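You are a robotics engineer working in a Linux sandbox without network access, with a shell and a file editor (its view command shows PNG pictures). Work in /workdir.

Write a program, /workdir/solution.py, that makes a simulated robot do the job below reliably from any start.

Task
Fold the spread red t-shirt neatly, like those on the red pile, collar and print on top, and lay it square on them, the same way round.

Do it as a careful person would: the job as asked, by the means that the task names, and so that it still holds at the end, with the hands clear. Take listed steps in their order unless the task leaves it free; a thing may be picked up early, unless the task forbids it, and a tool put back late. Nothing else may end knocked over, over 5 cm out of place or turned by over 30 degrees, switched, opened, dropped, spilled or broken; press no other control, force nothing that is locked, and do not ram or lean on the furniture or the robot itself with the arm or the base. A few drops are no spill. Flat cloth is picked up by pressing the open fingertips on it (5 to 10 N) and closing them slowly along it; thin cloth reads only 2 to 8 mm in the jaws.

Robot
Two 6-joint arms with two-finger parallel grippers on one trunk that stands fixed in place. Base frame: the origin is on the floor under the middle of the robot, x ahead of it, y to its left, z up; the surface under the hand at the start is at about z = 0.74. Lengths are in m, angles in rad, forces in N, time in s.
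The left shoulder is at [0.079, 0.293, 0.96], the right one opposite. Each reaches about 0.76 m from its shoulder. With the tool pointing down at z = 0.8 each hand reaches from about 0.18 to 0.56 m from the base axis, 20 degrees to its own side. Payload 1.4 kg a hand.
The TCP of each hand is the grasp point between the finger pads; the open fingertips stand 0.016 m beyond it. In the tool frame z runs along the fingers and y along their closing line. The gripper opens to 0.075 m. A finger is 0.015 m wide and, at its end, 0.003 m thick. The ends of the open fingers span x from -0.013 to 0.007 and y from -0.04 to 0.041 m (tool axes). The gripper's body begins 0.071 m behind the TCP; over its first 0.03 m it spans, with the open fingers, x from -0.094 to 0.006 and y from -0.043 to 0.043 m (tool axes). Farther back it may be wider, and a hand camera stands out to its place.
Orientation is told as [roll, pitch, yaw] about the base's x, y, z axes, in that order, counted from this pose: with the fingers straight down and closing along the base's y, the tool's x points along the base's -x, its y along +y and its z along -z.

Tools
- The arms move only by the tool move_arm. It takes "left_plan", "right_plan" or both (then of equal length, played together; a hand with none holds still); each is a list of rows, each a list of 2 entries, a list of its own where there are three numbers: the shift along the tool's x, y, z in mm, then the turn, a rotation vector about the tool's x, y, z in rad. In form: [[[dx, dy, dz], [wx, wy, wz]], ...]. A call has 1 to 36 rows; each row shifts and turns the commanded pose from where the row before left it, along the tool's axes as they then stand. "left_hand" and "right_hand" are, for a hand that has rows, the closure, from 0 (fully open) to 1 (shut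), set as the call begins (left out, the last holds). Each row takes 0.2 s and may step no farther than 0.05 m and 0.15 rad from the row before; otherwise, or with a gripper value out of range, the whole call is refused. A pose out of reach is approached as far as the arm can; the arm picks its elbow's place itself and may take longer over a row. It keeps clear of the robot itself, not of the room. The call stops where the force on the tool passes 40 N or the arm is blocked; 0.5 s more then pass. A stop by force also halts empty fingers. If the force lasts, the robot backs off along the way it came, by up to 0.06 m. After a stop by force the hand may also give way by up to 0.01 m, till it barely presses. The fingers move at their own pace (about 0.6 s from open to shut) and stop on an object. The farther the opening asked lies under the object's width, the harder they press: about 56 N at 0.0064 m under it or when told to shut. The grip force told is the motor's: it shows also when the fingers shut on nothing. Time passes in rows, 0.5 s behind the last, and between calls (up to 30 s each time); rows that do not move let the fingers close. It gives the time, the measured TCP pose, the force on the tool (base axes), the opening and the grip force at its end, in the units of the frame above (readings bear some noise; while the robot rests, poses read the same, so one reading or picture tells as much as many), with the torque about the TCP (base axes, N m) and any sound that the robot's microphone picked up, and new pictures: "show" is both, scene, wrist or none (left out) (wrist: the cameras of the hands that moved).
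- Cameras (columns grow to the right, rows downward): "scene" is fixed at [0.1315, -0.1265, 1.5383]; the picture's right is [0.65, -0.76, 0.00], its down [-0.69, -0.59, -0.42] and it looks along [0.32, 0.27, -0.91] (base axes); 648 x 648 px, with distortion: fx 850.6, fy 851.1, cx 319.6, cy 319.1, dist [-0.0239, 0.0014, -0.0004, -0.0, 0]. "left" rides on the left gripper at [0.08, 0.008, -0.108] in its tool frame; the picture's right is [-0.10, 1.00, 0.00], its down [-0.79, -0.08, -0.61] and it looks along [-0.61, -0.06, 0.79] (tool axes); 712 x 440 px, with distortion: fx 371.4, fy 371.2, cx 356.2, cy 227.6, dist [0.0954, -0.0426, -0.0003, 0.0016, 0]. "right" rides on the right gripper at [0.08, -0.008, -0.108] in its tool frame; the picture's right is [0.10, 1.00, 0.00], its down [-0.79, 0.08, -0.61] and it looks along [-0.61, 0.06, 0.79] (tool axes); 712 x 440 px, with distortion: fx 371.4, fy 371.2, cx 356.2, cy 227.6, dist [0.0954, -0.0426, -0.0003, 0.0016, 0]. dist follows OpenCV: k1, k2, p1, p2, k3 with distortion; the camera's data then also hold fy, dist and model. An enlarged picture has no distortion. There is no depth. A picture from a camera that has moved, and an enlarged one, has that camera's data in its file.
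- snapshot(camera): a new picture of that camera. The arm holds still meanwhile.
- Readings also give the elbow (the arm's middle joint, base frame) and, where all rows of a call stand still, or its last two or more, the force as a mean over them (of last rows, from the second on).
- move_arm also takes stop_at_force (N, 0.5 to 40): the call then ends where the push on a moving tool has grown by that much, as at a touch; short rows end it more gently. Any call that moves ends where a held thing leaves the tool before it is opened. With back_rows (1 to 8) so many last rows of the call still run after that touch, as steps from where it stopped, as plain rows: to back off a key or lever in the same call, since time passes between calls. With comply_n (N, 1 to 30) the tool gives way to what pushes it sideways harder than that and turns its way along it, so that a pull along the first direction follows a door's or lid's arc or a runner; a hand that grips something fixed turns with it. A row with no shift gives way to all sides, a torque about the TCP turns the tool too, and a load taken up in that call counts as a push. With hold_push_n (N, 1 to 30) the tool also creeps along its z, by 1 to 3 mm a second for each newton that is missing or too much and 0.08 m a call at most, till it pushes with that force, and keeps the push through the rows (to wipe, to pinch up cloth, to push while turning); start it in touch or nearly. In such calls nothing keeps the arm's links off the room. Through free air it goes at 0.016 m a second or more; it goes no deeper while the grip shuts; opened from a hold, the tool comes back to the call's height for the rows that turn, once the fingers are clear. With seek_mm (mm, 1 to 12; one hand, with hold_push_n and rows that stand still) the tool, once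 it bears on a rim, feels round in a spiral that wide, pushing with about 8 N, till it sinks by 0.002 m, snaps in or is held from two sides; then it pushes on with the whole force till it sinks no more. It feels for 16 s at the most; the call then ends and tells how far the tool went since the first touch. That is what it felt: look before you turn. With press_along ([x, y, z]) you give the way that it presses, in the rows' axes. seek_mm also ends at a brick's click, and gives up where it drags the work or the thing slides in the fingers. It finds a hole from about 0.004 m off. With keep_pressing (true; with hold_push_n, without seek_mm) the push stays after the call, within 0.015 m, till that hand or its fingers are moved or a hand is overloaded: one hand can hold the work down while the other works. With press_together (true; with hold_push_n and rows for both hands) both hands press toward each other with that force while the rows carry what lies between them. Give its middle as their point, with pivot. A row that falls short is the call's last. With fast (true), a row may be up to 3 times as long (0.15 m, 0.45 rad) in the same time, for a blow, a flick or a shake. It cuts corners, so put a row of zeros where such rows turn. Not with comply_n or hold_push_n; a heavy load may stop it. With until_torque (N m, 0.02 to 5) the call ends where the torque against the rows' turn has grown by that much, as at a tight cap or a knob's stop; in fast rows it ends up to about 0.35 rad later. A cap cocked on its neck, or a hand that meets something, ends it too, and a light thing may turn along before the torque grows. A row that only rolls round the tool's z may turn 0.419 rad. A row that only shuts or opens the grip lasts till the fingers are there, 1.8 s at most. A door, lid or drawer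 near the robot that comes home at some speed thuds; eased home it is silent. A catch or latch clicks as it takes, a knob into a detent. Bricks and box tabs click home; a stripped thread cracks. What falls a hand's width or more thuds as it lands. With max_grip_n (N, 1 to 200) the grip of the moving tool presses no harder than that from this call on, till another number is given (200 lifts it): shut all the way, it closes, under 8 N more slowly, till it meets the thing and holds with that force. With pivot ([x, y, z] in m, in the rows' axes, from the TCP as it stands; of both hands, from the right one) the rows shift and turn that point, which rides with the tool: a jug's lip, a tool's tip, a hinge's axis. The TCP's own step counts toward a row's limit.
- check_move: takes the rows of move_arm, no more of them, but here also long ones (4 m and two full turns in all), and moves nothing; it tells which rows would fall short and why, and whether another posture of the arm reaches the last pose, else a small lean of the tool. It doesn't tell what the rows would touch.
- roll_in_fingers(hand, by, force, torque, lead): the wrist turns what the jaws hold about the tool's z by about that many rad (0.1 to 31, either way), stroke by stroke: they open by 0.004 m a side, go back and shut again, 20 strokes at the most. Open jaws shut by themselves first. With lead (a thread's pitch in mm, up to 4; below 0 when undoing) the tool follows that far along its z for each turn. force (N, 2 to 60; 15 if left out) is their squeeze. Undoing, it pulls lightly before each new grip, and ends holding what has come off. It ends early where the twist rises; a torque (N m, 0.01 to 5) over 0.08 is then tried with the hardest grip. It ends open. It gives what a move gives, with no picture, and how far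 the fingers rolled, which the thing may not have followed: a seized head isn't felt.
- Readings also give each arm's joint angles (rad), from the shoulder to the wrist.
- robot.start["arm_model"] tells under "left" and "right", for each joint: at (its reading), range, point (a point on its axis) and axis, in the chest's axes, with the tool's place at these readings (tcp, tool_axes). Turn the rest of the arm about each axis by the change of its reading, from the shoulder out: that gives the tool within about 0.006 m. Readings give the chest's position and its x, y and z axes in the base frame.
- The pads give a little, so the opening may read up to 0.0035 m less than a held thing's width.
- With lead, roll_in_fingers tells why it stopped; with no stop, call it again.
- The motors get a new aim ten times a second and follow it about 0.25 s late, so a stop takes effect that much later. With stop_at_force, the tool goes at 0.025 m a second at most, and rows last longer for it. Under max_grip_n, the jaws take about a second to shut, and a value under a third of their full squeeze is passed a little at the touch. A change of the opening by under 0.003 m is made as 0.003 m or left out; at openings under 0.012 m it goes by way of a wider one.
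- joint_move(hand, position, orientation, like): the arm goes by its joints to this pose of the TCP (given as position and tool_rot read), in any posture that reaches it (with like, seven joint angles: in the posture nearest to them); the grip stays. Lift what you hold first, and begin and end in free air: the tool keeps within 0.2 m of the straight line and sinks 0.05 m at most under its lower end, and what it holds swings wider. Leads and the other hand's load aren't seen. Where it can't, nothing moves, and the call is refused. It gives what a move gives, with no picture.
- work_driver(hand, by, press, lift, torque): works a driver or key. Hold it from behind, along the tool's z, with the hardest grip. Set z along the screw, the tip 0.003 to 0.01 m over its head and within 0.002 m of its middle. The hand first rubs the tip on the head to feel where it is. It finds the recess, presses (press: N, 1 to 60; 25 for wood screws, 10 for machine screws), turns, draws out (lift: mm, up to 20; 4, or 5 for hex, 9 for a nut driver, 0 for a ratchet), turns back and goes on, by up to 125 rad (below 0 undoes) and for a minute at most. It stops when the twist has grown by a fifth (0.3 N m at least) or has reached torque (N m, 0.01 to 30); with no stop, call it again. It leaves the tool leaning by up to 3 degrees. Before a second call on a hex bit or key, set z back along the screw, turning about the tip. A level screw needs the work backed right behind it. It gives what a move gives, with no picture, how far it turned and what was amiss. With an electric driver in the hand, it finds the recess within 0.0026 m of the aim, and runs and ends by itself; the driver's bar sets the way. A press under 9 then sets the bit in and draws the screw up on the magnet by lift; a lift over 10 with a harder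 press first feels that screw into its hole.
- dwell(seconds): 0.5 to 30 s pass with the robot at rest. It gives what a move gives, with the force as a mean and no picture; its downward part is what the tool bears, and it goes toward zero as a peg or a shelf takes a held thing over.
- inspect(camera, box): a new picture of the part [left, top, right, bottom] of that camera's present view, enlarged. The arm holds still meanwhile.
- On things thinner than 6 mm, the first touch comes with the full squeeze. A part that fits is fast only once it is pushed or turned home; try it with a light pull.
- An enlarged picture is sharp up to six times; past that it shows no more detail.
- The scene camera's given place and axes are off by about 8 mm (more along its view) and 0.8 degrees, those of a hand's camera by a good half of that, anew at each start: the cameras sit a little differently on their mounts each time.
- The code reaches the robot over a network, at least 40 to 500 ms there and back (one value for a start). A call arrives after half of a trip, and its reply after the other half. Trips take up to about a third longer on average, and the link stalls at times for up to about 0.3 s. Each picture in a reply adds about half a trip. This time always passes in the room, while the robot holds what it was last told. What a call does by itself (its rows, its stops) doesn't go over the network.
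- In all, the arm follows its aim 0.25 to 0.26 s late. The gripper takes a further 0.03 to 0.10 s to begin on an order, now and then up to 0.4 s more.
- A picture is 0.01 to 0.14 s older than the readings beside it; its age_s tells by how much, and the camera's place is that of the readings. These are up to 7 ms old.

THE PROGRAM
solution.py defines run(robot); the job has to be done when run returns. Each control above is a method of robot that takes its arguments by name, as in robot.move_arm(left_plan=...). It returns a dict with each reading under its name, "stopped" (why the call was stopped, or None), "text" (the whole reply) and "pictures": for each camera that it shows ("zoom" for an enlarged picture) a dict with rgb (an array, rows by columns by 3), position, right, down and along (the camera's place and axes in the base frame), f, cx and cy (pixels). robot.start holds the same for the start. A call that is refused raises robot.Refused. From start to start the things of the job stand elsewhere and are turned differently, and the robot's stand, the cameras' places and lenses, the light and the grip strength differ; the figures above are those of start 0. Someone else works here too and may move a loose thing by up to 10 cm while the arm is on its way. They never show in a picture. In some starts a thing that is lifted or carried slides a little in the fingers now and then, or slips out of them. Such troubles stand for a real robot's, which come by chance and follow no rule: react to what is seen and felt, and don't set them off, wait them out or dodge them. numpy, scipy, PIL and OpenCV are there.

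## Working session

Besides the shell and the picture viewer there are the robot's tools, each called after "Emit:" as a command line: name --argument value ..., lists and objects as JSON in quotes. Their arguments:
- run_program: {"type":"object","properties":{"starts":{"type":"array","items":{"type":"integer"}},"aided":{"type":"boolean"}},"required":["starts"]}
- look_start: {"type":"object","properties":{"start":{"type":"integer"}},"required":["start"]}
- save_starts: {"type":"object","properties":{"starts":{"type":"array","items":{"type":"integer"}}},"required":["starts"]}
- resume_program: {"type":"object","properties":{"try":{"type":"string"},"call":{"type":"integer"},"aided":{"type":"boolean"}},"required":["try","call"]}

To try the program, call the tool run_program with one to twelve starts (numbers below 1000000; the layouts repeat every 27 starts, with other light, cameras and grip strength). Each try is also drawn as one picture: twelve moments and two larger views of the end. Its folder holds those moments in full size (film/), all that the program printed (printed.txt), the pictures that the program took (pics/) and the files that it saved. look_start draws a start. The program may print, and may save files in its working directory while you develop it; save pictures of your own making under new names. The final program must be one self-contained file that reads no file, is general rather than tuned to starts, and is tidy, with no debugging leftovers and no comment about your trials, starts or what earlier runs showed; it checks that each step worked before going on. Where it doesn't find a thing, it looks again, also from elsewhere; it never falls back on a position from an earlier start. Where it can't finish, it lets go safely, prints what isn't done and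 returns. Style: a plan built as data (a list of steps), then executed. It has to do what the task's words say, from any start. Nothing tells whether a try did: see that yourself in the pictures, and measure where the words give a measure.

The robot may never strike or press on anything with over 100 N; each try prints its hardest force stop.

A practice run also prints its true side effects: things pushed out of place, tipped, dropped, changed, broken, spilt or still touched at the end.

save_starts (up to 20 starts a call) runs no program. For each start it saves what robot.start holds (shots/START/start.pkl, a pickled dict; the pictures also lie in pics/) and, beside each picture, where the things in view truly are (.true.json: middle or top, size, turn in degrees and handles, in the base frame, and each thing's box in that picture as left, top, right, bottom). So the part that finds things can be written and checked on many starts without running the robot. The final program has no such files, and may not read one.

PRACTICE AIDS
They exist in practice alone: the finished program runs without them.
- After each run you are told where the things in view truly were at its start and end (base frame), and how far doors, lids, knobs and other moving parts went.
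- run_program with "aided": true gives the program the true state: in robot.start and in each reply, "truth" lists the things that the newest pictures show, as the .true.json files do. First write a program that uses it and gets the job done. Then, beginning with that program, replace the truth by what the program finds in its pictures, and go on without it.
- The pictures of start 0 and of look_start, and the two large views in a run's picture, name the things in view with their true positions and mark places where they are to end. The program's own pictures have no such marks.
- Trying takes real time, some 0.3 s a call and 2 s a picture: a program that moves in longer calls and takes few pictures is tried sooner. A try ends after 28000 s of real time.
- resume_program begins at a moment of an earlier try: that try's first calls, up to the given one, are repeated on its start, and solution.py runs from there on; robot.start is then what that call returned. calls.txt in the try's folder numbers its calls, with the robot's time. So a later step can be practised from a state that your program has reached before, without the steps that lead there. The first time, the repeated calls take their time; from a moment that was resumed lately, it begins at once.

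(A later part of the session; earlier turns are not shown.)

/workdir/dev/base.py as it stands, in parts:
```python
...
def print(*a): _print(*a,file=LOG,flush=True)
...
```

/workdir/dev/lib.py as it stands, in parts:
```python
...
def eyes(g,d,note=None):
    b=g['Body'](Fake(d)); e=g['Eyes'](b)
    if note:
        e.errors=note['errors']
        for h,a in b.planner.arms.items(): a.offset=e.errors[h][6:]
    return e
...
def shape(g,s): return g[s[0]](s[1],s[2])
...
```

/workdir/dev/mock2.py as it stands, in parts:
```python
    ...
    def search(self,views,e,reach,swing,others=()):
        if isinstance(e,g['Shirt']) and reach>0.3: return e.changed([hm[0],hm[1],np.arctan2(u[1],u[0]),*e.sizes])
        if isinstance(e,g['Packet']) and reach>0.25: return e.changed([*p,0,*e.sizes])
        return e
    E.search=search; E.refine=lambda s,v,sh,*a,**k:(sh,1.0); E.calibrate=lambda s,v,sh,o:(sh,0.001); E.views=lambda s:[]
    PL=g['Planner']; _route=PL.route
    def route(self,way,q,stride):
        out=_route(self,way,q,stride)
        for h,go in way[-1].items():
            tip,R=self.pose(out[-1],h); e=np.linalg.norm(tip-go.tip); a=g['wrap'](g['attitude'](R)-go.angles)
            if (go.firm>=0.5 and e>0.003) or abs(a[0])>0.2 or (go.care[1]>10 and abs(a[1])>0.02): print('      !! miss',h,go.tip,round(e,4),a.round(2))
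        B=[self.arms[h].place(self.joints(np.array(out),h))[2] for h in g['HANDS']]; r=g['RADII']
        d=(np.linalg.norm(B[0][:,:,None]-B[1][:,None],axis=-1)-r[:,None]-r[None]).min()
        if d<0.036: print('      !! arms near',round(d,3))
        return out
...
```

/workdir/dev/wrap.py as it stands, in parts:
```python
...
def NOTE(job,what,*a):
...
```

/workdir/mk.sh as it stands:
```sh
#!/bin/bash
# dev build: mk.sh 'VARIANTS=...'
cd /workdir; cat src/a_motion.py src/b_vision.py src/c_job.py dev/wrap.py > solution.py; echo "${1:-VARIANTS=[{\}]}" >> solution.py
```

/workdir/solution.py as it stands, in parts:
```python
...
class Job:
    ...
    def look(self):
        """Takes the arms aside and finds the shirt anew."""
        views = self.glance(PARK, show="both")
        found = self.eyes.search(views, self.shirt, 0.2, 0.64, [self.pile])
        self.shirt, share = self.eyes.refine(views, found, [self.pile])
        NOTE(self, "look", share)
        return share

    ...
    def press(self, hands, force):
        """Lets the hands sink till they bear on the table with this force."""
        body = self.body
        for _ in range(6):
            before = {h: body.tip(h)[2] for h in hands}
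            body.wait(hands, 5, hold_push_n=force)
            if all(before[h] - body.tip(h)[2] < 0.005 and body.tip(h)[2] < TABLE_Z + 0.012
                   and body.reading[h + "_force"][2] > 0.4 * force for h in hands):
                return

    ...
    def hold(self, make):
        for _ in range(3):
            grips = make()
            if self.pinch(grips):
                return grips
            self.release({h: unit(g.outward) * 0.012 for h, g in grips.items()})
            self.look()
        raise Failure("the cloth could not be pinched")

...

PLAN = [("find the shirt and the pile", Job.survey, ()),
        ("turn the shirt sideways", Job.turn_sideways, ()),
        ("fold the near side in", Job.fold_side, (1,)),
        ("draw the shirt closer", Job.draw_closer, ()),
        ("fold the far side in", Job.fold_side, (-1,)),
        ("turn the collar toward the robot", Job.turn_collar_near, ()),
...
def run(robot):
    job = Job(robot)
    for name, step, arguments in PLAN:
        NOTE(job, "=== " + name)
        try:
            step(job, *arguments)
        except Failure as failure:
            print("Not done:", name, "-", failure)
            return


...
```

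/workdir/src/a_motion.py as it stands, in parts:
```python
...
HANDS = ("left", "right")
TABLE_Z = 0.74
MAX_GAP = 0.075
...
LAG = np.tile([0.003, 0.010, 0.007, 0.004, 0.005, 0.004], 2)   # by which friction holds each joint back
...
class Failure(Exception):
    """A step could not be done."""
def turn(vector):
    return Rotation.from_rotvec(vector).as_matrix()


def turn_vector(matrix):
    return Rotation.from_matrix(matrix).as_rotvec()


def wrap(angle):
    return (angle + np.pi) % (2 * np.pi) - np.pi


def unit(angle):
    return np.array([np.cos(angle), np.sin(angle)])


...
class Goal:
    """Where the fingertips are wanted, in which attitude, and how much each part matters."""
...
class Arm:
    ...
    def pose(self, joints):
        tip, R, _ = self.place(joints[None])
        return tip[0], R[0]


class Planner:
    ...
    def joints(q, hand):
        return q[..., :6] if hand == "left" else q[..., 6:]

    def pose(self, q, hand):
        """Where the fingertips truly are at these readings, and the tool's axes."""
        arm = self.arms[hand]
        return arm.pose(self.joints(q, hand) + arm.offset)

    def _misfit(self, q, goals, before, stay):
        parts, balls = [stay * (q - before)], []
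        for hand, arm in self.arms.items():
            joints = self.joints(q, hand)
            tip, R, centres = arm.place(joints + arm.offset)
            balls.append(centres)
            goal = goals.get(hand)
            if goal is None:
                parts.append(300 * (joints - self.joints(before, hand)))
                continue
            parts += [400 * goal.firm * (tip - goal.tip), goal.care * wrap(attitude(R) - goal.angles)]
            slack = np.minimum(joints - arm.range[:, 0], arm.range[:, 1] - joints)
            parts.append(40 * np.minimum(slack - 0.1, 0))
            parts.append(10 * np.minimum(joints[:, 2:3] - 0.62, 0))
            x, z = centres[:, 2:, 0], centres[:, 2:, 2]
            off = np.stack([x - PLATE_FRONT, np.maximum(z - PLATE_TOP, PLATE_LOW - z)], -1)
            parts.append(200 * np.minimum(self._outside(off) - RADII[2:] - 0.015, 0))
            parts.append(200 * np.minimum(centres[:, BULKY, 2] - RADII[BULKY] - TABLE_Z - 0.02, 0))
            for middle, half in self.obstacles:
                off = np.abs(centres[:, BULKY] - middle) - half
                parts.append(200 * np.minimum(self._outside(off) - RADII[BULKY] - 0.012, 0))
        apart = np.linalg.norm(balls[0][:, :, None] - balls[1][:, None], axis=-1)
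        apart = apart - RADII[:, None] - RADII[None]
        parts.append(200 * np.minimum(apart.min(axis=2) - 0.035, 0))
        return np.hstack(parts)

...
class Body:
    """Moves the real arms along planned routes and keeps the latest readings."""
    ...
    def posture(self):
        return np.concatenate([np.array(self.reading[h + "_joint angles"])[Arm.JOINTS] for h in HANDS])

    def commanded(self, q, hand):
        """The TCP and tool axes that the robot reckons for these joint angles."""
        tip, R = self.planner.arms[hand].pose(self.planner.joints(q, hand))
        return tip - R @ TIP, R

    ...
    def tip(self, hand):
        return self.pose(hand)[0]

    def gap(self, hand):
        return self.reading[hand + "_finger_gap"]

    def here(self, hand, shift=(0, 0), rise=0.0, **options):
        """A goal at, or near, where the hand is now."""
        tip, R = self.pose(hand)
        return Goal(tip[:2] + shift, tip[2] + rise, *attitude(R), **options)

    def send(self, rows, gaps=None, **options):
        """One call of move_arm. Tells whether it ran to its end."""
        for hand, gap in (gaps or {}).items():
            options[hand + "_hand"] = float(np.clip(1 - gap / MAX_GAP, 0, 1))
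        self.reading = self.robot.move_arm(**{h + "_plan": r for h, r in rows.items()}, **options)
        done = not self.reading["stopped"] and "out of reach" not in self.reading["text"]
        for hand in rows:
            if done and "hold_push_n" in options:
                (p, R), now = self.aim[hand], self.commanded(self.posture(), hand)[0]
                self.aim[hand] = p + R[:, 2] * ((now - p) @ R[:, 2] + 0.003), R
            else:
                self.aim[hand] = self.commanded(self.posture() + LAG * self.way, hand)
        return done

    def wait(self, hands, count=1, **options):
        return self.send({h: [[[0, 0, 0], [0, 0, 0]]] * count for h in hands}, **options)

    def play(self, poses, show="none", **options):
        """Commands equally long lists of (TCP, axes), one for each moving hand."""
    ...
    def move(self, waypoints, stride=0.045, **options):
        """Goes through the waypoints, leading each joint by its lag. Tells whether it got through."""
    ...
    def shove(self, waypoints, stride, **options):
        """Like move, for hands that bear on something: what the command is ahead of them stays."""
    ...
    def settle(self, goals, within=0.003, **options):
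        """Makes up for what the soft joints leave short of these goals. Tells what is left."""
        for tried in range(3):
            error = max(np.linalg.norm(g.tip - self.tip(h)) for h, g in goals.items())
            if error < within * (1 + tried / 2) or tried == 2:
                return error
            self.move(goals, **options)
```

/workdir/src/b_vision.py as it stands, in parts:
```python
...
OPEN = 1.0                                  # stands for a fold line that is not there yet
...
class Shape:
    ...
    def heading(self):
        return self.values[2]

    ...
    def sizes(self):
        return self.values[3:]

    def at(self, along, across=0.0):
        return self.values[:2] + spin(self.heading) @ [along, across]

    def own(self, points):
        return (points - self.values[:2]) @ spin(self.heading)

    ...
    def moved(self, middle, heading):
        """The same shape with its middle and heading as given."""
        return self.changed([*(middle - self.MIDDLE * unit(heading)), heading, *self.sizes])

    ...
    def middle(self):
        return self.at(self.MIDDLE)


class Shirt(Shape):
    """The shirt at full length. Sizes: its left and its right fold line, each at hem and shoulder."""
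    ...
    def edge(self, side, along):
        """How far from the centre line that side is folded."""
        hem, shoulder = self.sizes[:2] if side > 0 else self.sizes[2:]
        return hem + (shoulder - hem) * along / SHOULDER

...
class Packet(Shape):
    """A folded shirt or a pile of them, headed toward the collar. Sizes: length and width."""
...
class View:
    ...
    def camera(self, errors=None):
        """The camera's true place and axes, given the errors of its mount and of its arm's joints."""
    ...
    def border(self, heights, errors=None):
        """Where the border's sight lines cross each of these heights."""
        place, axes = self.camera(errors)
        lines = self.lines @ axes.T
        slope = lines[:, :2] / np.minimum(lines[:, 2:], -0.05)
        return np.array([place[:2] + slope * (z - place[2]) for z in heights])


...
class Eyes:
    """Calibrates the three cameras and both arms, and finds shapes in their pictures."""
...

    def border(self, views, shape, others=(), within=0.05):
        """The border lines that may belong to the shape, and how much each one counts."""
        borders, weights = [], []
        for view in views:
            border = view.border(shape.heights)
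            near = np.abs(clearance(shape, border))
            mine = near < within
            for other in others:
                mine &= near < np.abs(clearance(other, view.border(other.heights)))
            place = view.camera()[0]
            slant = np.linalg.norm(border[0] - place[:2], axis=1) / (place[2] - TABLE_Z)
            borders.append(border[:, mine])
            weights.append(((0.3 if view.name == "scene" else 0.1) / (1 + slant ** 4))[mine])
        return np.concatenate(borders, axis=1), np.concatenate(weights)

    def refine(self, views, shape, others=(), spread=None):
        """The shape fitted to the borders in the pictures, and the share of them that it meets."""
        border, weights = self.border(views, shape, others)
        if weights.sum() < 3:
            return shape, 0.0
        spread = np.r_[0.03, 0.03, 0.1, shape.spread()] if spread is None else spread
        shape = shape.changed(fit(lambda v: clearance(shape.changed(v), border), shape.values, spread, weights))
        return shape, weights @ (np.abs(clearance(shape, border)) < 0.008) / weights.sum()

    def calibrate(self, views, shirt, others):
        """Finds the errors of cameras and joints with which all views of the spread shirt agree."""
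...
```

View /workdir/dev/m.png

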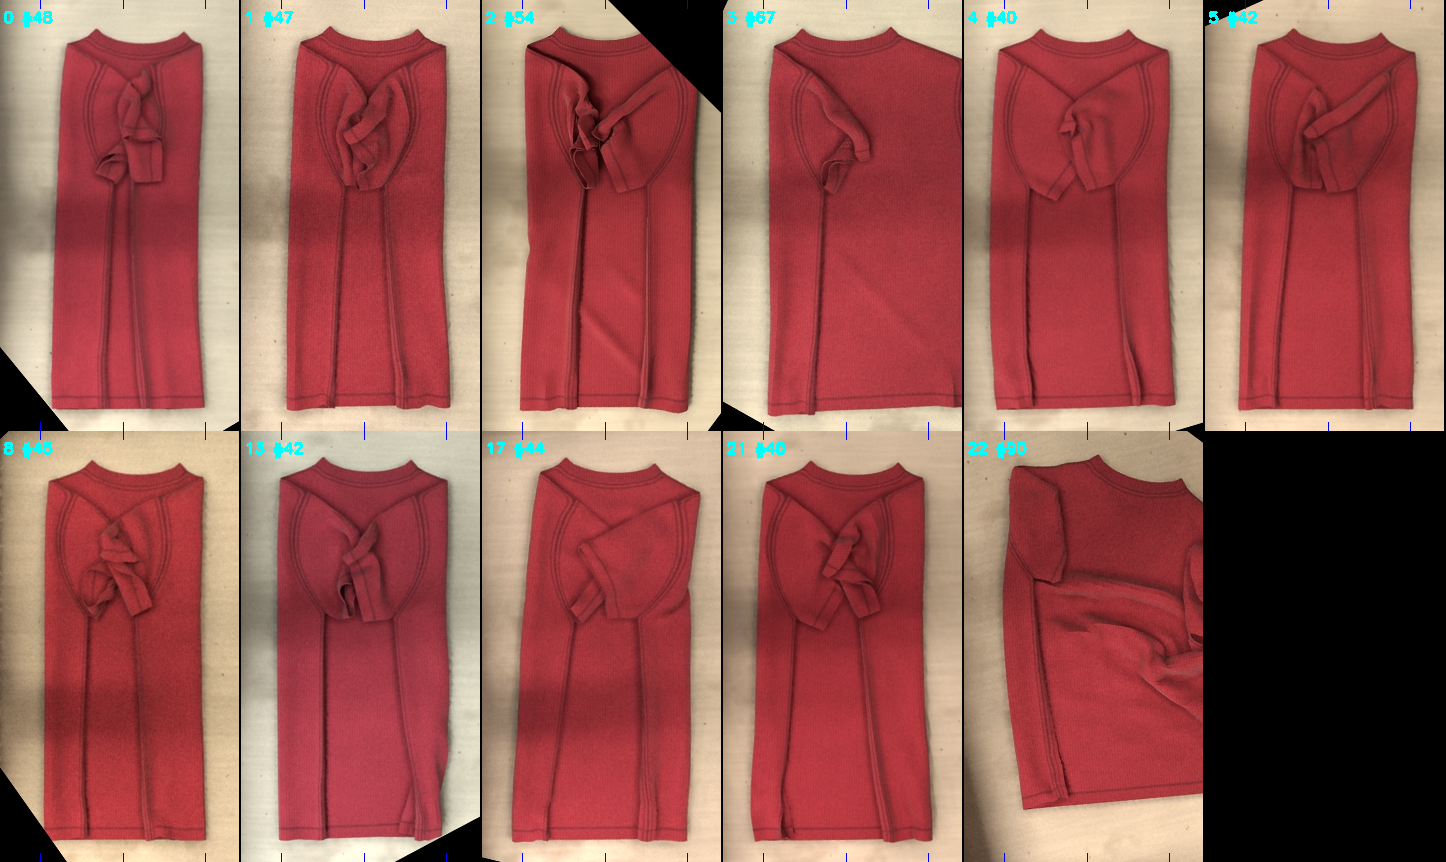

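```bash
cd /workdir && cp src/c_job.py dev/old_job.py && python3 - <<'EOF'
import re
p='src/a_motion.py'; s=open(p).read()
s=s.replace("""            parts.append(10 * np.minimum(joints[:, 2:3] - 0.62, 0))
""","""            parts.append([1.5, 10] * np.minimum(joints[:, 2:3] - [1.0, 0.62], 0))
""")
s=s.replace("""            if done and "hold_push_n" in options:
                (p, R), now = self.aim[hand], self.commanded(self.posture(), hand)[0]
                self.aim[hand] = p + R[:, 2] * ((now - p) @ R[:, 2] + 0.003), R
            else:
                self.aim[hand] = self.commanded(self.posture() + LAG * self.way, hand)
""","""            p, R = self.aim[hand]
            if done and "hold_push_n" in options:
                way = R @ options.get("press_along", [0, 0, 1])
                self.aim[hand] = p + way * ((self.commanded(self.posture(), hand)[0] - p) @ way + 0.003), R
            else:
                (p1, R1), gain = self.commanded(self.posture() + LAG * self.way, hand), 0.6 if done else 1.0
                self.aim[hand] = p + gain * (p1 - p), R @ turn(gain * turn_vector(R.T @ R1))
""")
open(p,'w').write(s)
p='src/b_vision.py'; s=open(p).read()
s=s.replace('''    def border(self, views, shape, others=(), within=0.05):
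        """The border lines that may belong to the shape, and how much each one counts."""''','''    def border(self, views, shape, others=(), within=0.05, focus=None):
        """The border lines that may belong to the shape, and how much each one counts."""''')
s=s.replace('''            place = view.camera()[0]
            slant''','''            if focus is not None:
                mine &= np.linalg.norm(border[0] - focus[0], axis=1) < focus[1]
            place = view.camera()[0]
            slant''')
s=s.replace('''    def refine(self, views, shape, others=(), spread=None):''','''    def refine(self, views, shape, others=(), spread=None, **options):''')
s=s.replace('''        border, weights = self.border(views, shape, others)
''','''        border, weights = self.border(views, shape, others, **options)
''')
open(p,'w').write(s)
EOF
cat > src/c_job.py <<'EOF'


# ---------------------------------------------------------------- the job

PARK = {"left": Goal([0.33, 0.44], 0.95, yaw=-1.1, firm=0.05),
        "right": Goal([0.33, -0.44], 0.95, yaw=1.1, firm=0.05)}
SIGN = {"left": 1, "right": -1}
SHOULDERS = {"left": np.array([0.079, 0.293]), "right": np.array([0.079, -0.293])}
# Poses from which the left hand, and mirrored the right, view the spread shirt: along, across, z, yaw, tilt.
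SURVEY = [(0.20, 0.21, 0.90, -1.9, 0.3), (0.08, 0.17, 0.90, -0.9, 0.0), (0.07, 0.15, 0.85, 0.0, -0.1),
          (0.20, 0.14, 0.90, 1.0, 0.0), (0.30, 0.16, 0.84, -0.4, 0.1)]
PILE_TOP = TABLE_Z + 0.041
T = dict(drop=0.002, op=0.035, out=0.013, push=6, slant=-0.53, dc=0.02, arc=0.75, line=0.122, want=0.104, wipe=0.02,
         along=1, hem_op=0.04, hem_in=0.02, top=0.99, hem_end=0.485, hem_lean=0.2,
         cr_op=0.045, cr_in=0.02, cr_lean=0.5, cr_z=0.02, dangle=0.03, cr_end=0.02, cr_slant=0.0, apart=0.45)


class Grip:
    """A pinch across the cloth's edge: the point of the shape, the outward direction, and the finger outside."""

    def __init__(self, point, outward, outer, opening, tilt=0.0, follow=1.0, z=TABLE_Z + 0.002):
        self.point, self.outward, self.outer, self.opening = point, outward, outer, opening
        self.tilt, self.follow, self.z = tilt, follow, z

    def goal(self, shape, rise, firm=1.0):
        outward = shape.heading + self.outward
        return Goal(shape.at(*self.point) + unit(outward) * (T["out"] - self.opening / 2), self.z + rise,
                    wrap(outward - self.outer * np.pi / 2), -self.outer * T["drop"] / self.opening, self.tilt,
                    care=(2, 30, 1.0), firm=firm)


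class Job:
    def __init__(self, robot):
        self.body = Body(robot)
        self.eyes = Eyes(self.body)
        self.shirt = None
        self.pile = None
        self.home = None

    # ------------------------------------------------------------ looking

    def glance(self, goals, show="wrist", **options):
        self.body.move(goals, show=show, **options)
        return self.eyes.views()

    def look(self):
        """Takes the arms aside and finds the shirt anew."""
        views = self.glance(PARK, show="both")
        found = self.eyes.search(views, self.shirt, 0.2, 0.64, [self.pile])
        self.shirt, share = self.eyes.refine(views, found, [self.pile])
        NOTE(self, "look", share)
        return share

    def track(self, views, swing=0.03, **options):
        return self.eyes.refine(views, self.shirt, [self.pile], np.r_[0.02, 0.02, swing, 0 * self.shirt.sizes], **options)

    def note_pile(self, pile, height=0.045):
        self.pile = pile
        self.body.planner.obstacles = [(np.r_[pile.middle, TABLE_Z], np.r_[pile.sizes / 2, height])]

    def find_pile(self):
        views = self.glance({"right": Goal(self.pile.middle - [0.06, -0.03], 0.96, tilt=-0.45, firm=0.1)},
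                            gaps={"right": MAX_GAP}, show="both")
        found = self.eyes.search(views, self.pile, 0.15, 0.0, [self.shirt])
        pile, share = self.eyes.refine(views, found, [self.shirt], np.r_[0.03, 0.03, 0, 0, 0])
        self.note_pile(pile)
        NOTE(self, "pile", share)

    def survey(self):
        pile_views = self.glance({"left": PARK["left"], "right": Goal([0.3, -0.46], 0.96, tilt=-0.45, firm=0.1)}, show="both")
        views = list(pile_views)
        self.shirt = self.eyes.search(views, Shirt([0.22, 0, 0] + [OPEN] * 4, (TABLE_Z + 0.002,)), 0.35, 0.8)
        self.pile = self.eyes.search(views, Packet([0.35, -0.46, 0, 0.244, 0.215], (0.748, 0.775)), 0.3, 0.0, [self.shirt])
        for along, across, z, yaw, tilt in SURVEY:
            x, y = self.shirt.at(along)
            views += self.glance({h: Goal([max(x, 0.29), np.clip(y, -0.08, 0.08) + s * across], z, s * yaw, 0, tilt, firm=0.1)
                                  for h, s in SIGN.items()})
        self.shirt, worst = self.eyes.calibrate(views, self.shirt, [self.pile])
        pile, share = self.eyes.refine(pile_views, self.pile, [self.shirt], np.r_[0.03, 0.03, 0, 0, 0])
        self.note_pile(pile)
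        NOTE(self, "survey", worst, share, np.degrees(self.eyes.errors["left"][6:]), np.degrees(self.eyes.errors["right"][6:]))

    # ------------------------------------------------------------ handling cloth

    def downward(self, hands):
        """The way to the table in the tools' axes."""
        way = -sum(self.body.pose(h)[1][2] for h in hands)
        return {"press_along": (way / np.linalg.norm(way)).tolist()} if T["along"] else {}

    def press(self, hands, force):
        """Lets the hands sink till they bear on the table with this force."""
        body = self.body
        for rows in (10, 4, 4, 4, 4, 4):
            before = {h: body.tip(h)[2] for h in hands}
            body.wait(hands, rows, hold_push_n=force, **self.downward(hands))
            if all(before[h] - body.tip(h)[2] < 0.004 and body.tip(h)[2] < TABLE_Z + 0.015 for h in hands):
                return

    def slide(self, spots, middle, heading, top, opening=0.006, angle=None):
        """Presses a hand on each spot (along, across, yaw midway) and slides the shirt to a new place."""
        body, shirt = self.body, self.shirt
        angle = angle or wrap(heading - shirt.heading)
        goal = lambda hand, place, z, share, firm=1.0: Goal(
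            place, z, spots[hand][2] + (share - 0.5) * angle, care=(1.5, 1.0, 1.0) if len(spots) > 1 else (5, 10, 1), firm=firm)
        body.move([{h: goal(h, shirt.at(*spots[h][:2]), top + rise, 0, firm) for h in spots}
                   for rise, firm in ((0.09, 0.1), (0.04, 0.5), (0.02, 1.0), (0.01, 1.0))], gaps={h: opening for h in spots})
        self.press(spots, 3)
        held = {h: shirt.own(body.tip(h)[:2]) for h in spots}

        def stage(share):
            there = shirt.moved(shirt.middle + share * (middle - shirt.middle), shirt.heading + share * angle)
            return {h: goal(h, there.at(*held[h]), body.tip(h)[2], share) for h in spots}

        count = int(abs(angle) / 0.2) + 1
        body.shove([stage(i / count) for i in range(1, count + 1)], 0.02, hold_push_n=2)
        if max(np.linalg.norm(g.tip - body.tip(h)) for h, g in stage(1).items()) > 0.008:
            body.shove([stage(1)], 0.02, hold_push_n=2)
        body.move({h: body.here(h, rise=0.08, firm=0.3) for h in spots})
        self.shirt = shirt.moved(middle, heading)
        self.look()

    def pinch(self, grips):
        body = self.body
        body.move([{h: g.goal(self.shirt, rise, firm) for h, g in grips.items()}
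                   for rise, firm in ((0.09, 0.1), (0.05, 0.5), (0.032, 1.0), (0.024, 1.0))],
                  gaps={h: g.opening for h, g in grips.items()}, show="wrist")
        seen = {v.name: self.track([v], 0.01, focus=(body.tip(v.name)[:2], 0.16)) for v in self.eyes.views()}
        NOTE(self, "hover", {h: (round(share, 2), self.shirt.own(s.at(*grips[h].point)) - grips[h].point) for h, (s, share) in seen.items()})
        local = {h: seen[h][0] if seen[h][1] > 0.5 else self.shirt for h in grips}
        goals = {h: g.goal(local[h], 0.014) for h, g in grips.items()}
        body.move(goals)
        body.settle(goals, within=0.005)
        self.press(grips, T["push"])
        poses = {}
        for hand, grip in grips.items():
            p, R = body.aim[hand]
            shift = np.r_[-unit(self.shirt.heading + grip.outward) * grip.follow * (grip.opening - 0.006) / 2, 0]
            poses[hand] = [(p + shift * min(i / 2, 1), R) for i in range(1, 5)]
        body.play(poses, hold_push_n=T["push"], gaps={h: 0 for h in grips}, show="both", **self.downward(grips))
        self.shirt, share = self.track(self.eyes.views(), 0.05)
        NOTE(self, "pinched", share, {h: self.shirt.own(body.tip(h)[:2]) for h in grips})
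        return all(body.gap(h) > 0.0004 for h in grips)

    def release(self, shift, gap=0.03):
        """Opens both hands, brushes the pinched bit of cloth over by this shift, and rises."""
        body = self.body
        body.move([{h: body.here(h, shift * share) for h in HANDS} for share in (0.1, 0.3, 0.6, 1.0)], gaps={h: gap for h in HANDS})
        body.move([{h: body.here(h, shift * 0.3, rise, firm=firm) for h in HANDS} for rise, firm in ((0.025, 0.5), (0.09, 0.1))])

    def hold(self, make):
        for _ in range(3):
            grips = make()
            if self.pinch(grips):
                return grips
            self.release(unit(self.shirt.heading + grips["right"].outward) * 0.012)
            self.look()
        raise Failure("the cloth could not be pinched")

    # ------------------------------------------------------------ the steps

    def turn_sideways(self):
        y = max(0.05, self.pile.middle[1] + self.pile.sizes[1] / 2 + 0.335)
        spots = {"left": (0.36, 0.16, -0.4), "right": (0.04, -0.13, 0.4)}
        if any(np.linalg.norm(self.shirt.at(*spots[h][:2]) - SHOULDERS[h]) > 0.54 for h in HANDS):
            self.slide({"left": (0.2, 0.16, -0.4), "right": (0.2, -0.16, 0.4)}, np.array([0.46, y + 0.03]), 0.15, TABLE_Z + 0.004)
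        self.slide(spots, np.array([0.495, y]), np.pi / 2, TABLE_Z + 0.004)

    def fold_side(self, side):
        body = self.body
        cuff = np.array([0.375, 0.278]) + T["dc"] * np.array([-0.86, -0.51])
        slants = {"left": T["slant"], "right": 0.0}
        self.hold(lambda: {"left": Grip(cuff * [1, side], side * (np.pi / 2 - T["slant"]), -side, T["op"]),
                           "right": Grip((0.022, side * 0.182), side * np.pi / 2, side, T["op"])})
        shirt = self.shirt
        held = {h: shirt.own(body.tip(h)[:2]) * [1, side] for h in HANDS}

        def goal(hand, t, line):
            along, across = held[hand]
            radius = across - line
            outward = shirt.heading + side * (np.pi / 2 - slants[hand] * np.cos(t))
            return Goal(shirt.at(along, side * (across - radius * (1 - np.cos(t)))),
                        TABLE_Z + 0.008 + 0.012 * t / np.pi + T["arc"] * radius * np.sin(t),
                        wrap(outward + SIGN[hand] * side * np.pi / 2), care=(1, 1, 0.5))

        body.move([{h: goal(h, t, T["line"]) for h in HANDS} for t in np.r_[np.linspace(0, np.pi, 11)[1:], np.pi]], show="both")
        self.shirt.sizes[1 - side:3 - side] = 0.11
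        self.shirt.heights = (TABLE_Z + 0.002, TABLE_Z + 0.007)
        for _ in range(2):
            spread = np.r_[0.02, 0.02, 0.05, np.zeros(4)]
            spread[4 - side:6 - side] = 0.015
            self.shirt, share = self.eyes.refine(self.eyes.views(), self.shirt, [self.pile], spread)
            excess = {h: np.clip(self.shirt.edge(side, held[h][0]) - T["want"], -0.004, 0.02) for h in HANDS}
            NOTE(self, "line", share, excess)
            if max(excess.values()) < 0.004:
                break
            inward = unit(self.shirt.heading - side * np.pi / 2)
            goals = {h: body.here(h, 2 * excess[h] * inward) for h in HANDS}
            for g in goals.values():
                g.tip[2] = TABLE_Z + 0.02
            body.move(goals, stride=0.01, show="both")
        self.release(unit(self.shirt.heading - side * np.pi / 2) * T["wipe"])
        self.look()

    def draw_closer(self):
        self.slide({"left": (0.41, 0.07, -0.3), "right": (0.06, 0.07, 0.3)},
                   np.array([0.30, 0.09]), np.pi / 2, TABLE_Z + 0.012)

    def turn_lengthwise(self):
        self.slide({"left": (0.31, 0.07, -0.5), "right": (0.05, -0.06, 0.5)}, np.array([0.495, 0.01]), 0.0, TABLE_Z + 0.012)

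    def pair(self, shape, along, apart, z, lean):
        """Goals for both hands side by side, their fingers leaning toward the shape's heading."""
        return {h: Goal(shape.at(along, apart[h]), z, wrap(shape.heading - s * np.pi / 2), s * lean, T["apart"], care=(2, 1, 1))
                for h, s in SIGN.items()}

    def fold_hem(self):
        body = self.body
        self.hold(lambda: {h: Grip((0, s * (self.shirt.edge(s, 0) - T["hem_in"])), np.pi, -s, T["hem_op"], T["apart"], 0, TABLE_Z + 0.004)
                           for h, s in SIGN.items()})
        held = {h: self.shirt.own(body.tip(h)[:2]) for h in HANDS}
        start, apart = np.mean([a for a, _ in held.values()]), {h: held[h][1] for h in HANDS}
        goals = lambda along, z, lean=0.0: self.pair(self.shirt, along, apart, z, lean)
        way = [goals(start, 0.78), goals(start, 0.86), goals(start + 0.01, T["top"])]
        self.shirt = self.shirt.moved(self.shirt.at(Shirt.MIDDLE - (0.115 + (T["top"] - 0.97) * 1.3)), self.shirt.heading)
        body.move(way + [goals(0.27, 0.955)], stride=0.025, show="both")
        self.shirt, share = self.track(self.eyes.views(), 0.02, within=0.08, focus=(self.shirt.at(0.5), 0.15))
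        NOTE(self, "lifted", share)
        end = T["hem_end"] - (T["hem_op"] - T["out"])
        body.move([goals(0.34, 0.89), goals(0.39, 0.83, T["hem_lean"]), goals(end - 0.03, 0.795, T["hem_lean"])], stride=0.025, show="both")
        self.shirt, share = self.track(self.eyes.views(), 0.02, focus=(self.shirt.at(0.5), 0.15))
        NOTE(self, "over", share)
        last = goals(end, 0.77, T["hem_lean"])
        body.move(last, stride=0.012)
        body.settle(last, within=0.005)
        self.release(unit(self.shirt.heading) * T["wipe"])
        self.shirt = Packet([*self.shirt.at(0.365), self.shirt.heading, *self.pile.sizes], (TABLE_Z + 0.004, TABLE_Z + 0.014))
        self.look()

    def turn_round(self):
        self.slide({"left": (0.0, 0.0, -0.6)}, np.array([0.35, 0.135]), np.pi, TABLE_Z + 0.022, MAX_GAP, np.pi - self.shirt.heading)

    def push_pile(self, target, tilt):
        body, pile = self.body, self.pile
        side = np.sign(target[1] - pile.middle[1])
        goal = lambda middle, back, z, firm=1.0: {"right": Goal(middle - [0, side * (pile.sizes[1] / 2 + 0.01 + back)], z,
                                                              -side * np.pi / 2, 0, tilt, care=(10, 10, 1), firm=firm)}
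        body.move([goal(pile.middle, 0.035, z, firm) for z, firm in ((0.9, 0.1), (0.84, 0.5))], gaps={"right": MAX_GAP}, show="wrist")
        NOTE(self, "behind")
        body.move([goal(pile.middle, 0.035, z) for z in (0.77, 0.755, TABLE_Z + 0.008)])
        body.planner.obstacles = []
        body.move([goal(pile.middle, 0, TABLE_Z + 0.008), goal(target, 0, TABLE_Z + 0.008)], stride=0.015, show="wrist")
        NOTE(self, "pushed")
        body.move([goal(target, 0.025, 0.755), goal(target, 0.03, 0.9, 0.1)])
        self.note_pile(pile.moved(target, 0.0))

    def fetch_pile(self):
        self.find_pile()
        self.home = self.pile.middle
        self.push_pile(np.array([0.385, -0.13]), 0.0)
        self.find_pile()

    def lay_on_pile(self):
        body = self.body
        self.hold(lambda: {h: Grip((-self.shirt.sizes[0] / 2, -s * (self.shirt.sizes[1] / 2 - T["cr_in"])), np.pi + s * T["cr_slant"], s,
                                   T["cr_op"], T["apart"], 0, TABLE_Z + 0.008) for h, s in SIGN.items()})
        packet, pile = self.shirt.moved(self.shirt.middle, self.shirt.heading - np.pi), self.pile
        held = {h: packet.own(body.tip(h)[:2]) for h in HANDS}
        start, apart = np.mean([a for a, _ in held.values()]), {h: held[h][1] for h in HANDS}
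        hang = packet.sizes[0] - T["cr_end"]
        high, far, lean = PILE_TOP + hang - T["dangle"], pile.sizes[0] / 2, T["cr_lean"]
        body.move([self.pair(packet, start, apart, 0.79, 0), self.pair(packet, start, apart, 0.88, lean / 2),
                   self.pair(packet, start + 0.02, apart, high + 0.045, lean)], stride=0.025, show="both")
        NOTE(self, "hanging")
        body.move([self.pair(pile, far + 0.03, apart, high + 0.045, lean), self.pair(pile, far + 0.03, apart, high, lean)], stride=0.025, show="both")
        NOTE(self, "beyond")
        end = T["cr_end"] - packet.sizes[0] / 2
        last = self.pair(pile, end, apart, PILE_TOP + T["cr_z"], lean)
        body.move([self.pair(pile, far - 0.05, apart, high - 0.02, lean), self.pair(pile, 0.0, apart, PILE_TOP + 0.12, lean),
                   self.pair(pile, end + 0.04, apart, PILE_TOP + 0.05, lean), last], stride=0.018, show="both")
        body.settle(last, within=0.004)
        self.shirt = Packet([*pile.values[:3], *packet.sizes], (PILE_TOP + 0.004, PILE_TOP + 0.014))
        NOTE(self, "draped")
        self.release(unit(pile.heading) * -T["wipe"], 0.035)
        self.note_pile(pile, 0.075)
        self.glance(PARK, show="both")
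        NOTE(self, "laid")

    def return_pile(self):
        self.push_pile(self.home, -0.25)

    def inspect(self):
        self.shirt = self.shirt.moved(self.pile.middle, 0.0)
        self.glance({"right": Goal(self.pile.middle - [0.06, -0.03], 0.98, tilt=-0.45, firm=0.1)})
        NOTE(self, "end")


PLAN = [("find the shirt and the pile", Job.survey, ()),
        ("turn the shirt sideways", Job.turn_sideways, ()),
        ("fold the near side in", Job.fold_side, (1,)),
        ("draw the shirt closer", Job.draw_closer, ()),
        ("fold the far side in", Job.fold_side, (-1,)),
        ("turn the hem toward the robot", Job.turn_lengthwise, ()),
        ("fold the hem up to the collar", Job.fold_hem, ()),
        ("turn the folded shirt round", Job.turn_round, ()),
        ("push the pile within reach of both hands", Job.fetch_pile, ()),
        ("lay the shirt on the pile", Job.lay_on_pile, ()),
        ("push the pile back", Job.return_pile, ()),
        ("inspect", Job.inspect, ())]


def run(robot):
    job = Job(robot)
    for name, step, arguments in PLAN:
        NOTE(job, "=== " + name)
        try:
            step(job, *arguments)
        except Failure as failure:
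            print("Not done:", name, "-", failure)
            return
EOF
cat dev/mock.py; ./mk.sh && OMP_NUM_THREADS=1 python3 dev/mock2.py 0 2 24 2>&1 | grep -E "!!|Not|Error|start|===|cpu|File|line " | cut -c1-200
```

```text
import sys,pickle,json,copy,numpy as np
sys.path.insert(0,'dev')
import kin
from scipy.spatial.transform import Rotation as Rot
class Mock:
    class Refused(Exception): pass
    def __init__(s,no,truth=None):
        s.start=pickle.load(open(f'shots/{no%27}/start.pkl','rb'))
        s.start['truth']=truth or json.load(open(f'shots/{no%27}/pics/000_right.true.json'))['things']
        s.A={h:kin.Arm(s.start['arm_model'][h],np.array(s.start['chest position'])) for h in('left','right')}
        s.q={h:s.A[h].at.copy() for h in s.A}; s.cmd={h:s.A[h].fk(s.q[h])[:2] for h in s.A}; s.gap={h:0.075 for h in s.A}; s.t=0
    def reading(s,text=''):
        o=dict(s.start); o['time']=s.t; o['text']=text
        for h in s.A:
            p,R=s.A[h].fk(s.q[h])[:2]; o[h+'_position']=p.tolist(); o[h+'_tool_rot']=Rot.from_matrix(R@kin.R0).as_euler('xyz').tolist()
            o[h+'_joint angles']=np.insert(s.q[h],2,0).tolist(); o[h+'_finger_gap']=round(max(s.gap[h],0.003),4); o[h+'_force']=[0,0,0]
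        return o
    def move_arm(s,**kw):
        text=''
        for h in s.A:
            if h+'_hand' in kw: s.gap[h]=0.075*(1-kw[h+'_hand'])
            rows=kw.get(h+'_plan',[]); assert len(rows)<=36
            for i,(d,w) in enumerate(rows):
                assert np.linalg.norm(d)<=50 and np.linalg.norm(w)<=0.15,(d,w)
                p,R=s.cmd[h]; p=p+R@np.array(d)/1000; R=R@kin.rotv(w)
                q,ok=s.A[h].ik(p,R,s.q[h],margin=0.0)
                if not ok: text+=f'MOCK {h} out of reach row {i+1} {q.round(2)}\n'; break
                s.q[h]=q; s.cmd[h]=(p,R)
        s.t+=0.2*len(kw.get('left_plan') or kw.get('right_plan'))+0.6
        return s.reading(text.strip() or 'time')
    def snapshot(s,camera): return s.reading()
    def dwell(s,seconds): return s.reading()
if __name__=='__main__':
    g={'__name__':'sol'}; exec(open('solution.py').read(),g)
    for no in map(int,sys.argv[1:]):
        g['startno']=lambda:no; g['NCALL'][0]=0; print('== start',no)
        g['run'](Mock(no))
== start 0
=== find the shirt and the pile
=== turn the shirt sideways
=== fold the near side in
  File "/workdir/dev/mock2.py", line 28, in <module>
    print('== start',no); t0=time.process_time(); g['run'](m); print('cpu',round(time.process_time()-t0,1),'sim',round(m.t))
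  File "<string>", line 945, in run
  File "<string>", line 891, in run
  File "<string>", line 747, in fold_side
  File "<string>", line 728, in hold
  File "<string>", line 704, in pinch
KeyError: 'left'
```

```bash
cd /workdir && python3 - <<'EOF'
p='dev/mock2.py'; s=open(p).read()
s=s.replace("E.views=lambda s:[]","E.views=lambda s:[type('V',(),{'name':h}) for h in ('left','right')]")
s=s.replace("        B=[self.arms","        for h,go in way[-1].items():\n            a=g['attitude'](self.pose(out[-1],h)[1]); el=self.joints(out[-1],h)[2]\n            if go.firm>=0.5 and (el<0.85 or np.abs(a-go.angles)[1:].max()>0.3): print('      !! strain',h,go.tip,'elbow',round(el,2),'att',a.round(2),'want',go.angles.round(2))\n        B=[self.arms")
open(p,'w').write(s)
EOF
OMP_NUM_THREADS=1 python3 dev/mock2.py 0 24 2>&1 | grep -E "!!|Not|Error|start|===|cpu|File|line |MOCK" | cut -c1-170 | uniq
```

```text
== start 0
=== find the shirt and the pile
=== turn the shirt sideways
      !! strain right [ 0.625 -0.166  0.749] elbow 0.94 att [ 1.13 -0.3   0.27] want [1.11 0.   0.  ]
=== fold the near side in
  * line 1.0 {'left': np.float64(0.006000000000000005), 'right': np.float64(0.006000000000000005)} shirt [ 0.495 -0.205  1.571  0.11   0.11   1.     1.   ]
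=== draw the shirt closer
      !! strain right [ 0.224 -0.105  0.753] elbow 1.96 att [ 0.31  0.05 -0.31] want [0.3 0.  0. ]
=== fold the far side in
  * line 1.0 {'left': np.float64(0.006000000000000005), 'right': np.float64(0.006000000000000005)} shirt [ 0.3   -0.165  1.571  0.11   0.11   0.11   0.11 ]
=== turn the hem toward the robot
=== fold the hem up to the collar
=== turn the folded shirt round
=== push the pile within reach of both hands
=== lay the shirt on the pile
=== push the pile back
=== inspect
cpu 3.9 sim 249
== start 24
=== find the shirt and the pile
=== turn the shirt sideways
=== fold the near side in
  * line 1.0 {'left': np.float64(0.006000000000000005), 'right': np.float64(0.006000000000000005)} shirt [ 0.495 -0.205  1.571  0.11   0.11   1.     1.   ]
=== draw the shirt closer
      !! strain right [ 0.224 -0.105  0.753] elbow 1.96 att [ 0.31  0.05 -0.31] want [0.3 0.  0. ]
=== fold the far side in
  * line 1.0 {'left': np.float64(0.006000000000000005), 'right': np.float64(0.006000000000000005)} shirt [ 0.3   -0.165  1.571  0.11   0.11   0.11   0.11 ]
=== turn the hem toward the robot
=== fold the hem up to the collar
=== turn the folded shirt round
=== push the pile within reach of both hands
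      !! strain right [ 0.382 -0.714  0.84 ] elbow 0.93 att [-1.57  0.    0.34] want [-1.57  0.    0.  ]
=== lay the shirt on the pile
=== push the pile back
=== inspect
cpu 4.1 sim 255
```

```bash
cd /workdir && sed -i 's/self.slide({"left": (0.41, 0.07, -0.3), "right": (0.06, 0.07, 0.3)},/self.slide({"left": (0.41, 0.06, -1.1), "right": (0.06, 0.06, 1.1)},/' src/c_job.py && ./mk.sh 'VARIANTS={0:dict(along=1),27:dict(along=0),54:dict(along=1)}' && cat >> solution.py <<'EOF'
def test(job):
    b=job.body
    g=lambda z:{h:Goal([0.3,0.06+s*0.09],z,-s*np.pi/2,0,0.45,care=(2,30,1)) for h,s in SIGN.items()}
    b.move([g(0.85),g(0.78),g(0.76)],gaps={h:0.04 for h in HANDS})
    job.press(HANDS,6)
    b.wait(HANDS,4,hold_push_n=6,gaps={h:0 for h in HANDS},**job.downward(HANDS))
    b.move([g(0.78)])
PLAN=[('test',test,())]
EOF
```

```text
(no output)
```

Emit:
run_program --starts '[0,27]' --aided true

```text
start 0: the program ran to its end; ended at 12 s after 5 calls; force stops 0; side effects: gift tee is still touched; picture: runs/017_start0/film.png
truly, at the start (base frame, m): small red t-shirt middle [0.491, 0.054, 0.742], its own corners (two of the hem, then the upper outer ends) [[0.21, -0.093, 0.742], [0.257, 0.268, 0.743], [0.653, 0.309, 0.743], [0.581, -0.235, 0.743]], the middle of its top edge [0.713, 0.025, 0.742], 100% lying open; folded red t-shirt middle [0.333, -0.411, 0.771], turned -89.0 degrees; folded red t-shirt middle [0.33, -0.407, 0.75], turned -91.0 degrees
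truly, at the end (base frame, m): small red t-shirt middle [0.477, 0.057, 0.745], its own corners (two of the hem, then the upper outer ends) [[0.232, -0.085, 0.75], [0.249, 0.247, 0.742], [0.631, 0.313, 0.742], [0.567, -0.228, 0.742]], the middle of its top edge [0.694, 0.03, 0.742], 97% lying open

start 27: the program ran to its end; ended at 14 s after 5 calls; force stops 0; side effects: gift tee is still touched; picture: runs/017_start27/film.png
truly, at the start (base frame, m): small red t-shirt middle [0.491, 0.054, 0.742], its own corners (two of the hem, then the upper outer ends) [[0.21, -0.093, 0.742], [0.257, 0.268, 0.743], [0.653, 0.309, 0.743], [0.581, -0.235, 0.743]], the middle of its top edge [0.713, 0.024, 0.742], 100% lying open; folded red t-shirt middle [0.332, -0.411, 0.771], turned -89.0 degrees; folded red t-shirt middle [0.329, -0.408, 0.75], turned -91.0 degrees
truly, at the end (base frame, m): small red t-shirt middle [0.477, 0.055, 0.745], its own corners (two of the hem, then the upper outer ends) [[0.231, -0.086, 0.747], [0.246, 0.244, 0.742], [0.632, 0.311, 0.742], [0.564, -0.23, 0.742]], the middle of its top edge [0.695, 0.027, 0.742], 97% lying open
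```

```bash
cd /workdir && for d in runs/017*; do echo $d; cut -c1-300 $d/log.txt | tail -n +3; done
```

```text
runs/017_start0
#1 [3.8] n=15 left_hand=0.47 right_hand=0.47 l [0.299 0.15  0.759] a[-1.57 -0.    0.45] F[0, 0, 2] g0.0401 0.1 | r [ 0.301 -0.03   0.761] a[1.57 0.   0.44] F[0, -1, 2] g0.0401 0.1
#2 [6.8] n=10 hold_push_n=6 press_along=[0.43158398973409245, -0.0001000170062045224, 0.9020727519450975] l [0.299 0.15  0.747] a[-1.57 -0.    0.45] F[0, 2, 8] g0.0401 0.3 | r [ 0.303 -0.027  0.749] a[ 1.57 -0.01  0.46] F[-2, -2, 8] g0.0398 0.1
#3 [8.5] n=4 hold_push_n=6 press_along=[0.4378941431450625, 0.006561704307425506, 0.8990025936758099] l [0.299 0.15  0.747] a[-1.57 -0.01  0.45] F[-2, 1, 10] g0.0401 0.4 | r [ 0.304 -0.026  0.749] a[ 1.57 -0.01  0.46] F[-2, -2, 8] g0.0398 0.0
#4 [10.9] n=4 hold_push_n=6 press_along=[0.4403304357076322, 0.008614965696496927, 0.8977944585235391] left_hand=1.0 right_hand=1.0 l [0.302 0.148 0.746] a[-1.57  0.01  0.46] F[-1, 1, 9] g0.0031 56.6 | r [ 0.308 -0.022  0.749] a[ 1.57 -0.03  0.48] F[-2, -2, 9] g0.0031 56.2
#5 [12.1] n=1  l [0.301 0.151 0.775] a[-1.57 -0.    0.45] F[1, -1, -3] g0.0027 56.2 | r [ 0.301 -0.029  0.767] a[ 1.57 -0.    0.45] F[0, 0, -2] g0.0031 56.0
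runs/017_start27
#1 [3.6] n=15 left_hand=0.47 right_hand=0.47 l [0.3   0.151 0.76 ] a[-1.57  0.    0.44] F[1, 0, 2] g0.04 0.0 | r [ 0.301 -0.031  0.759] a[1.57 0.   0.44] F[-2, 0, 2] g0.04 0.1
#2 [6.2] n=10 hold_push_n=6 l [0.301 0.145 0.747] a[-1.56  0.    0.45] F[-2, 3, 10] g0.04 0.3 | r [ 0.303 -0.025  0.749] a[ 1.57 -0.    0.45] F[-3, -3, 8] g0.0398 0.0
#3 [7.5] n=4 hold_push_n=6 l [0.301 0.145 0.747] a[-1.56  0.    0.45] F[-1, 2, 9] g0.04 0.6 | r [ 0.304 -0.024  0.749] a[ 1.57 -0.01  0.46] F[-2, -4, 9] g0.0398 0.1
#4 [13.7] n=4 hold_push_n=6 left_hand=1.0 right_hand=1.0 l [0.302 0.141 0.746] a[-1.57  0.    0.46] F[-2, 2, 9] g0.0042 16.6 | r [ 0.308 -0.018  0.749] a[ 1.57 -0.02  0.47] F[-1, -3, 10] g0.0038 19.3
#5 [14.4] n=1  l [0.303 0.148 0.776] a[-1.57 -0.    0.46] F[-1, -1, -3] g0.0042 16.3 | r [ 0.301 -0.028  0.771] a[1.57 0.   0.45] F[1, 2, -2] g0.0038 18.3
```

```bash
cd /workdir && ./mk.sh 'VARIANTS={0:dict(),1:dict(dc=0.012,op=0.03,top=0.97,cr_lean=0.8),2:dict(slant=0,dc=0.008,op=0.03,hem_op=0.032,cr_op=0.035),3:dict(dc=0.03,top=1.02,cr_lean=0.2),4:dict(cr_op=0.055,hem_lean=0),5:dict(dc=0.012,op=0.03,dangle=0.015,hem_op=0.032),8:dict(slant=0,dc=0.008,cr_in=0.012,hem_in=0.012),13:dict(dc=0.03,cr_z=0.03,wipe=0.03),17:dict(cr_in=0.03,cr_lean=0.8),21:dict(arc=0.9,cr_op=0.035,cr_in=0.012),22:dict(wipe=0.012,cr_lean=0.2),24:dict(arc=0.6,dangle=0.045)}' && OMP_NUM_THREADS=1 python3 dev/mock2.py 1 3 17 2>&1 | grep -E "!!|Not|Error|start|cpu|File|MOCK" | cut -c1-170 | uniq
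```

```text
== start 1
      !! strain left [0.49  0.01  0.772] elbow 0.76 att [-2.18  0.02  0.05] want [-2.17  0.    0.  ]
      !! strain right [ 0.283 -0.216  0.801] elbow 2.95 att [ 1.57 -0.49  0.35] want [ 1.57 -0.8   0.45]
cpu 4.0 sim 239
== start 3
      !! strain right [ 0.624 -0.166  0.755] elbow 0.94 att [ 1.18 -0.31  0.25] want [1.16 0.   0.  ]
cpu 3.7 sim 224
== start 17
      !! strain right [ 0.624 -0.135  0.754] elbow 0.93 att [ 1.18 -0.32  0.28] want [1.16 0.   0.  ]
cpu 3.8 sim 238
```

```bash
cd /workdir && sed -i 's/self.slide({"left": (0.0, 0.0, -0.6)}/self.slide({"left": (-0.03, 0.0, -0.6)}/' src/c_job.py && V="$(tail -1 solution.py)" && ./mk.sh "$V" && tail -1 solution.py | cut -c1-100
```

```text
VARIANTS={0:dict(),1:dict(dc=0.012,op=0.03,top=0.97,cr_lean=0.8),2:dict(slant=0,dc=0.008,op=0.03,hem
```

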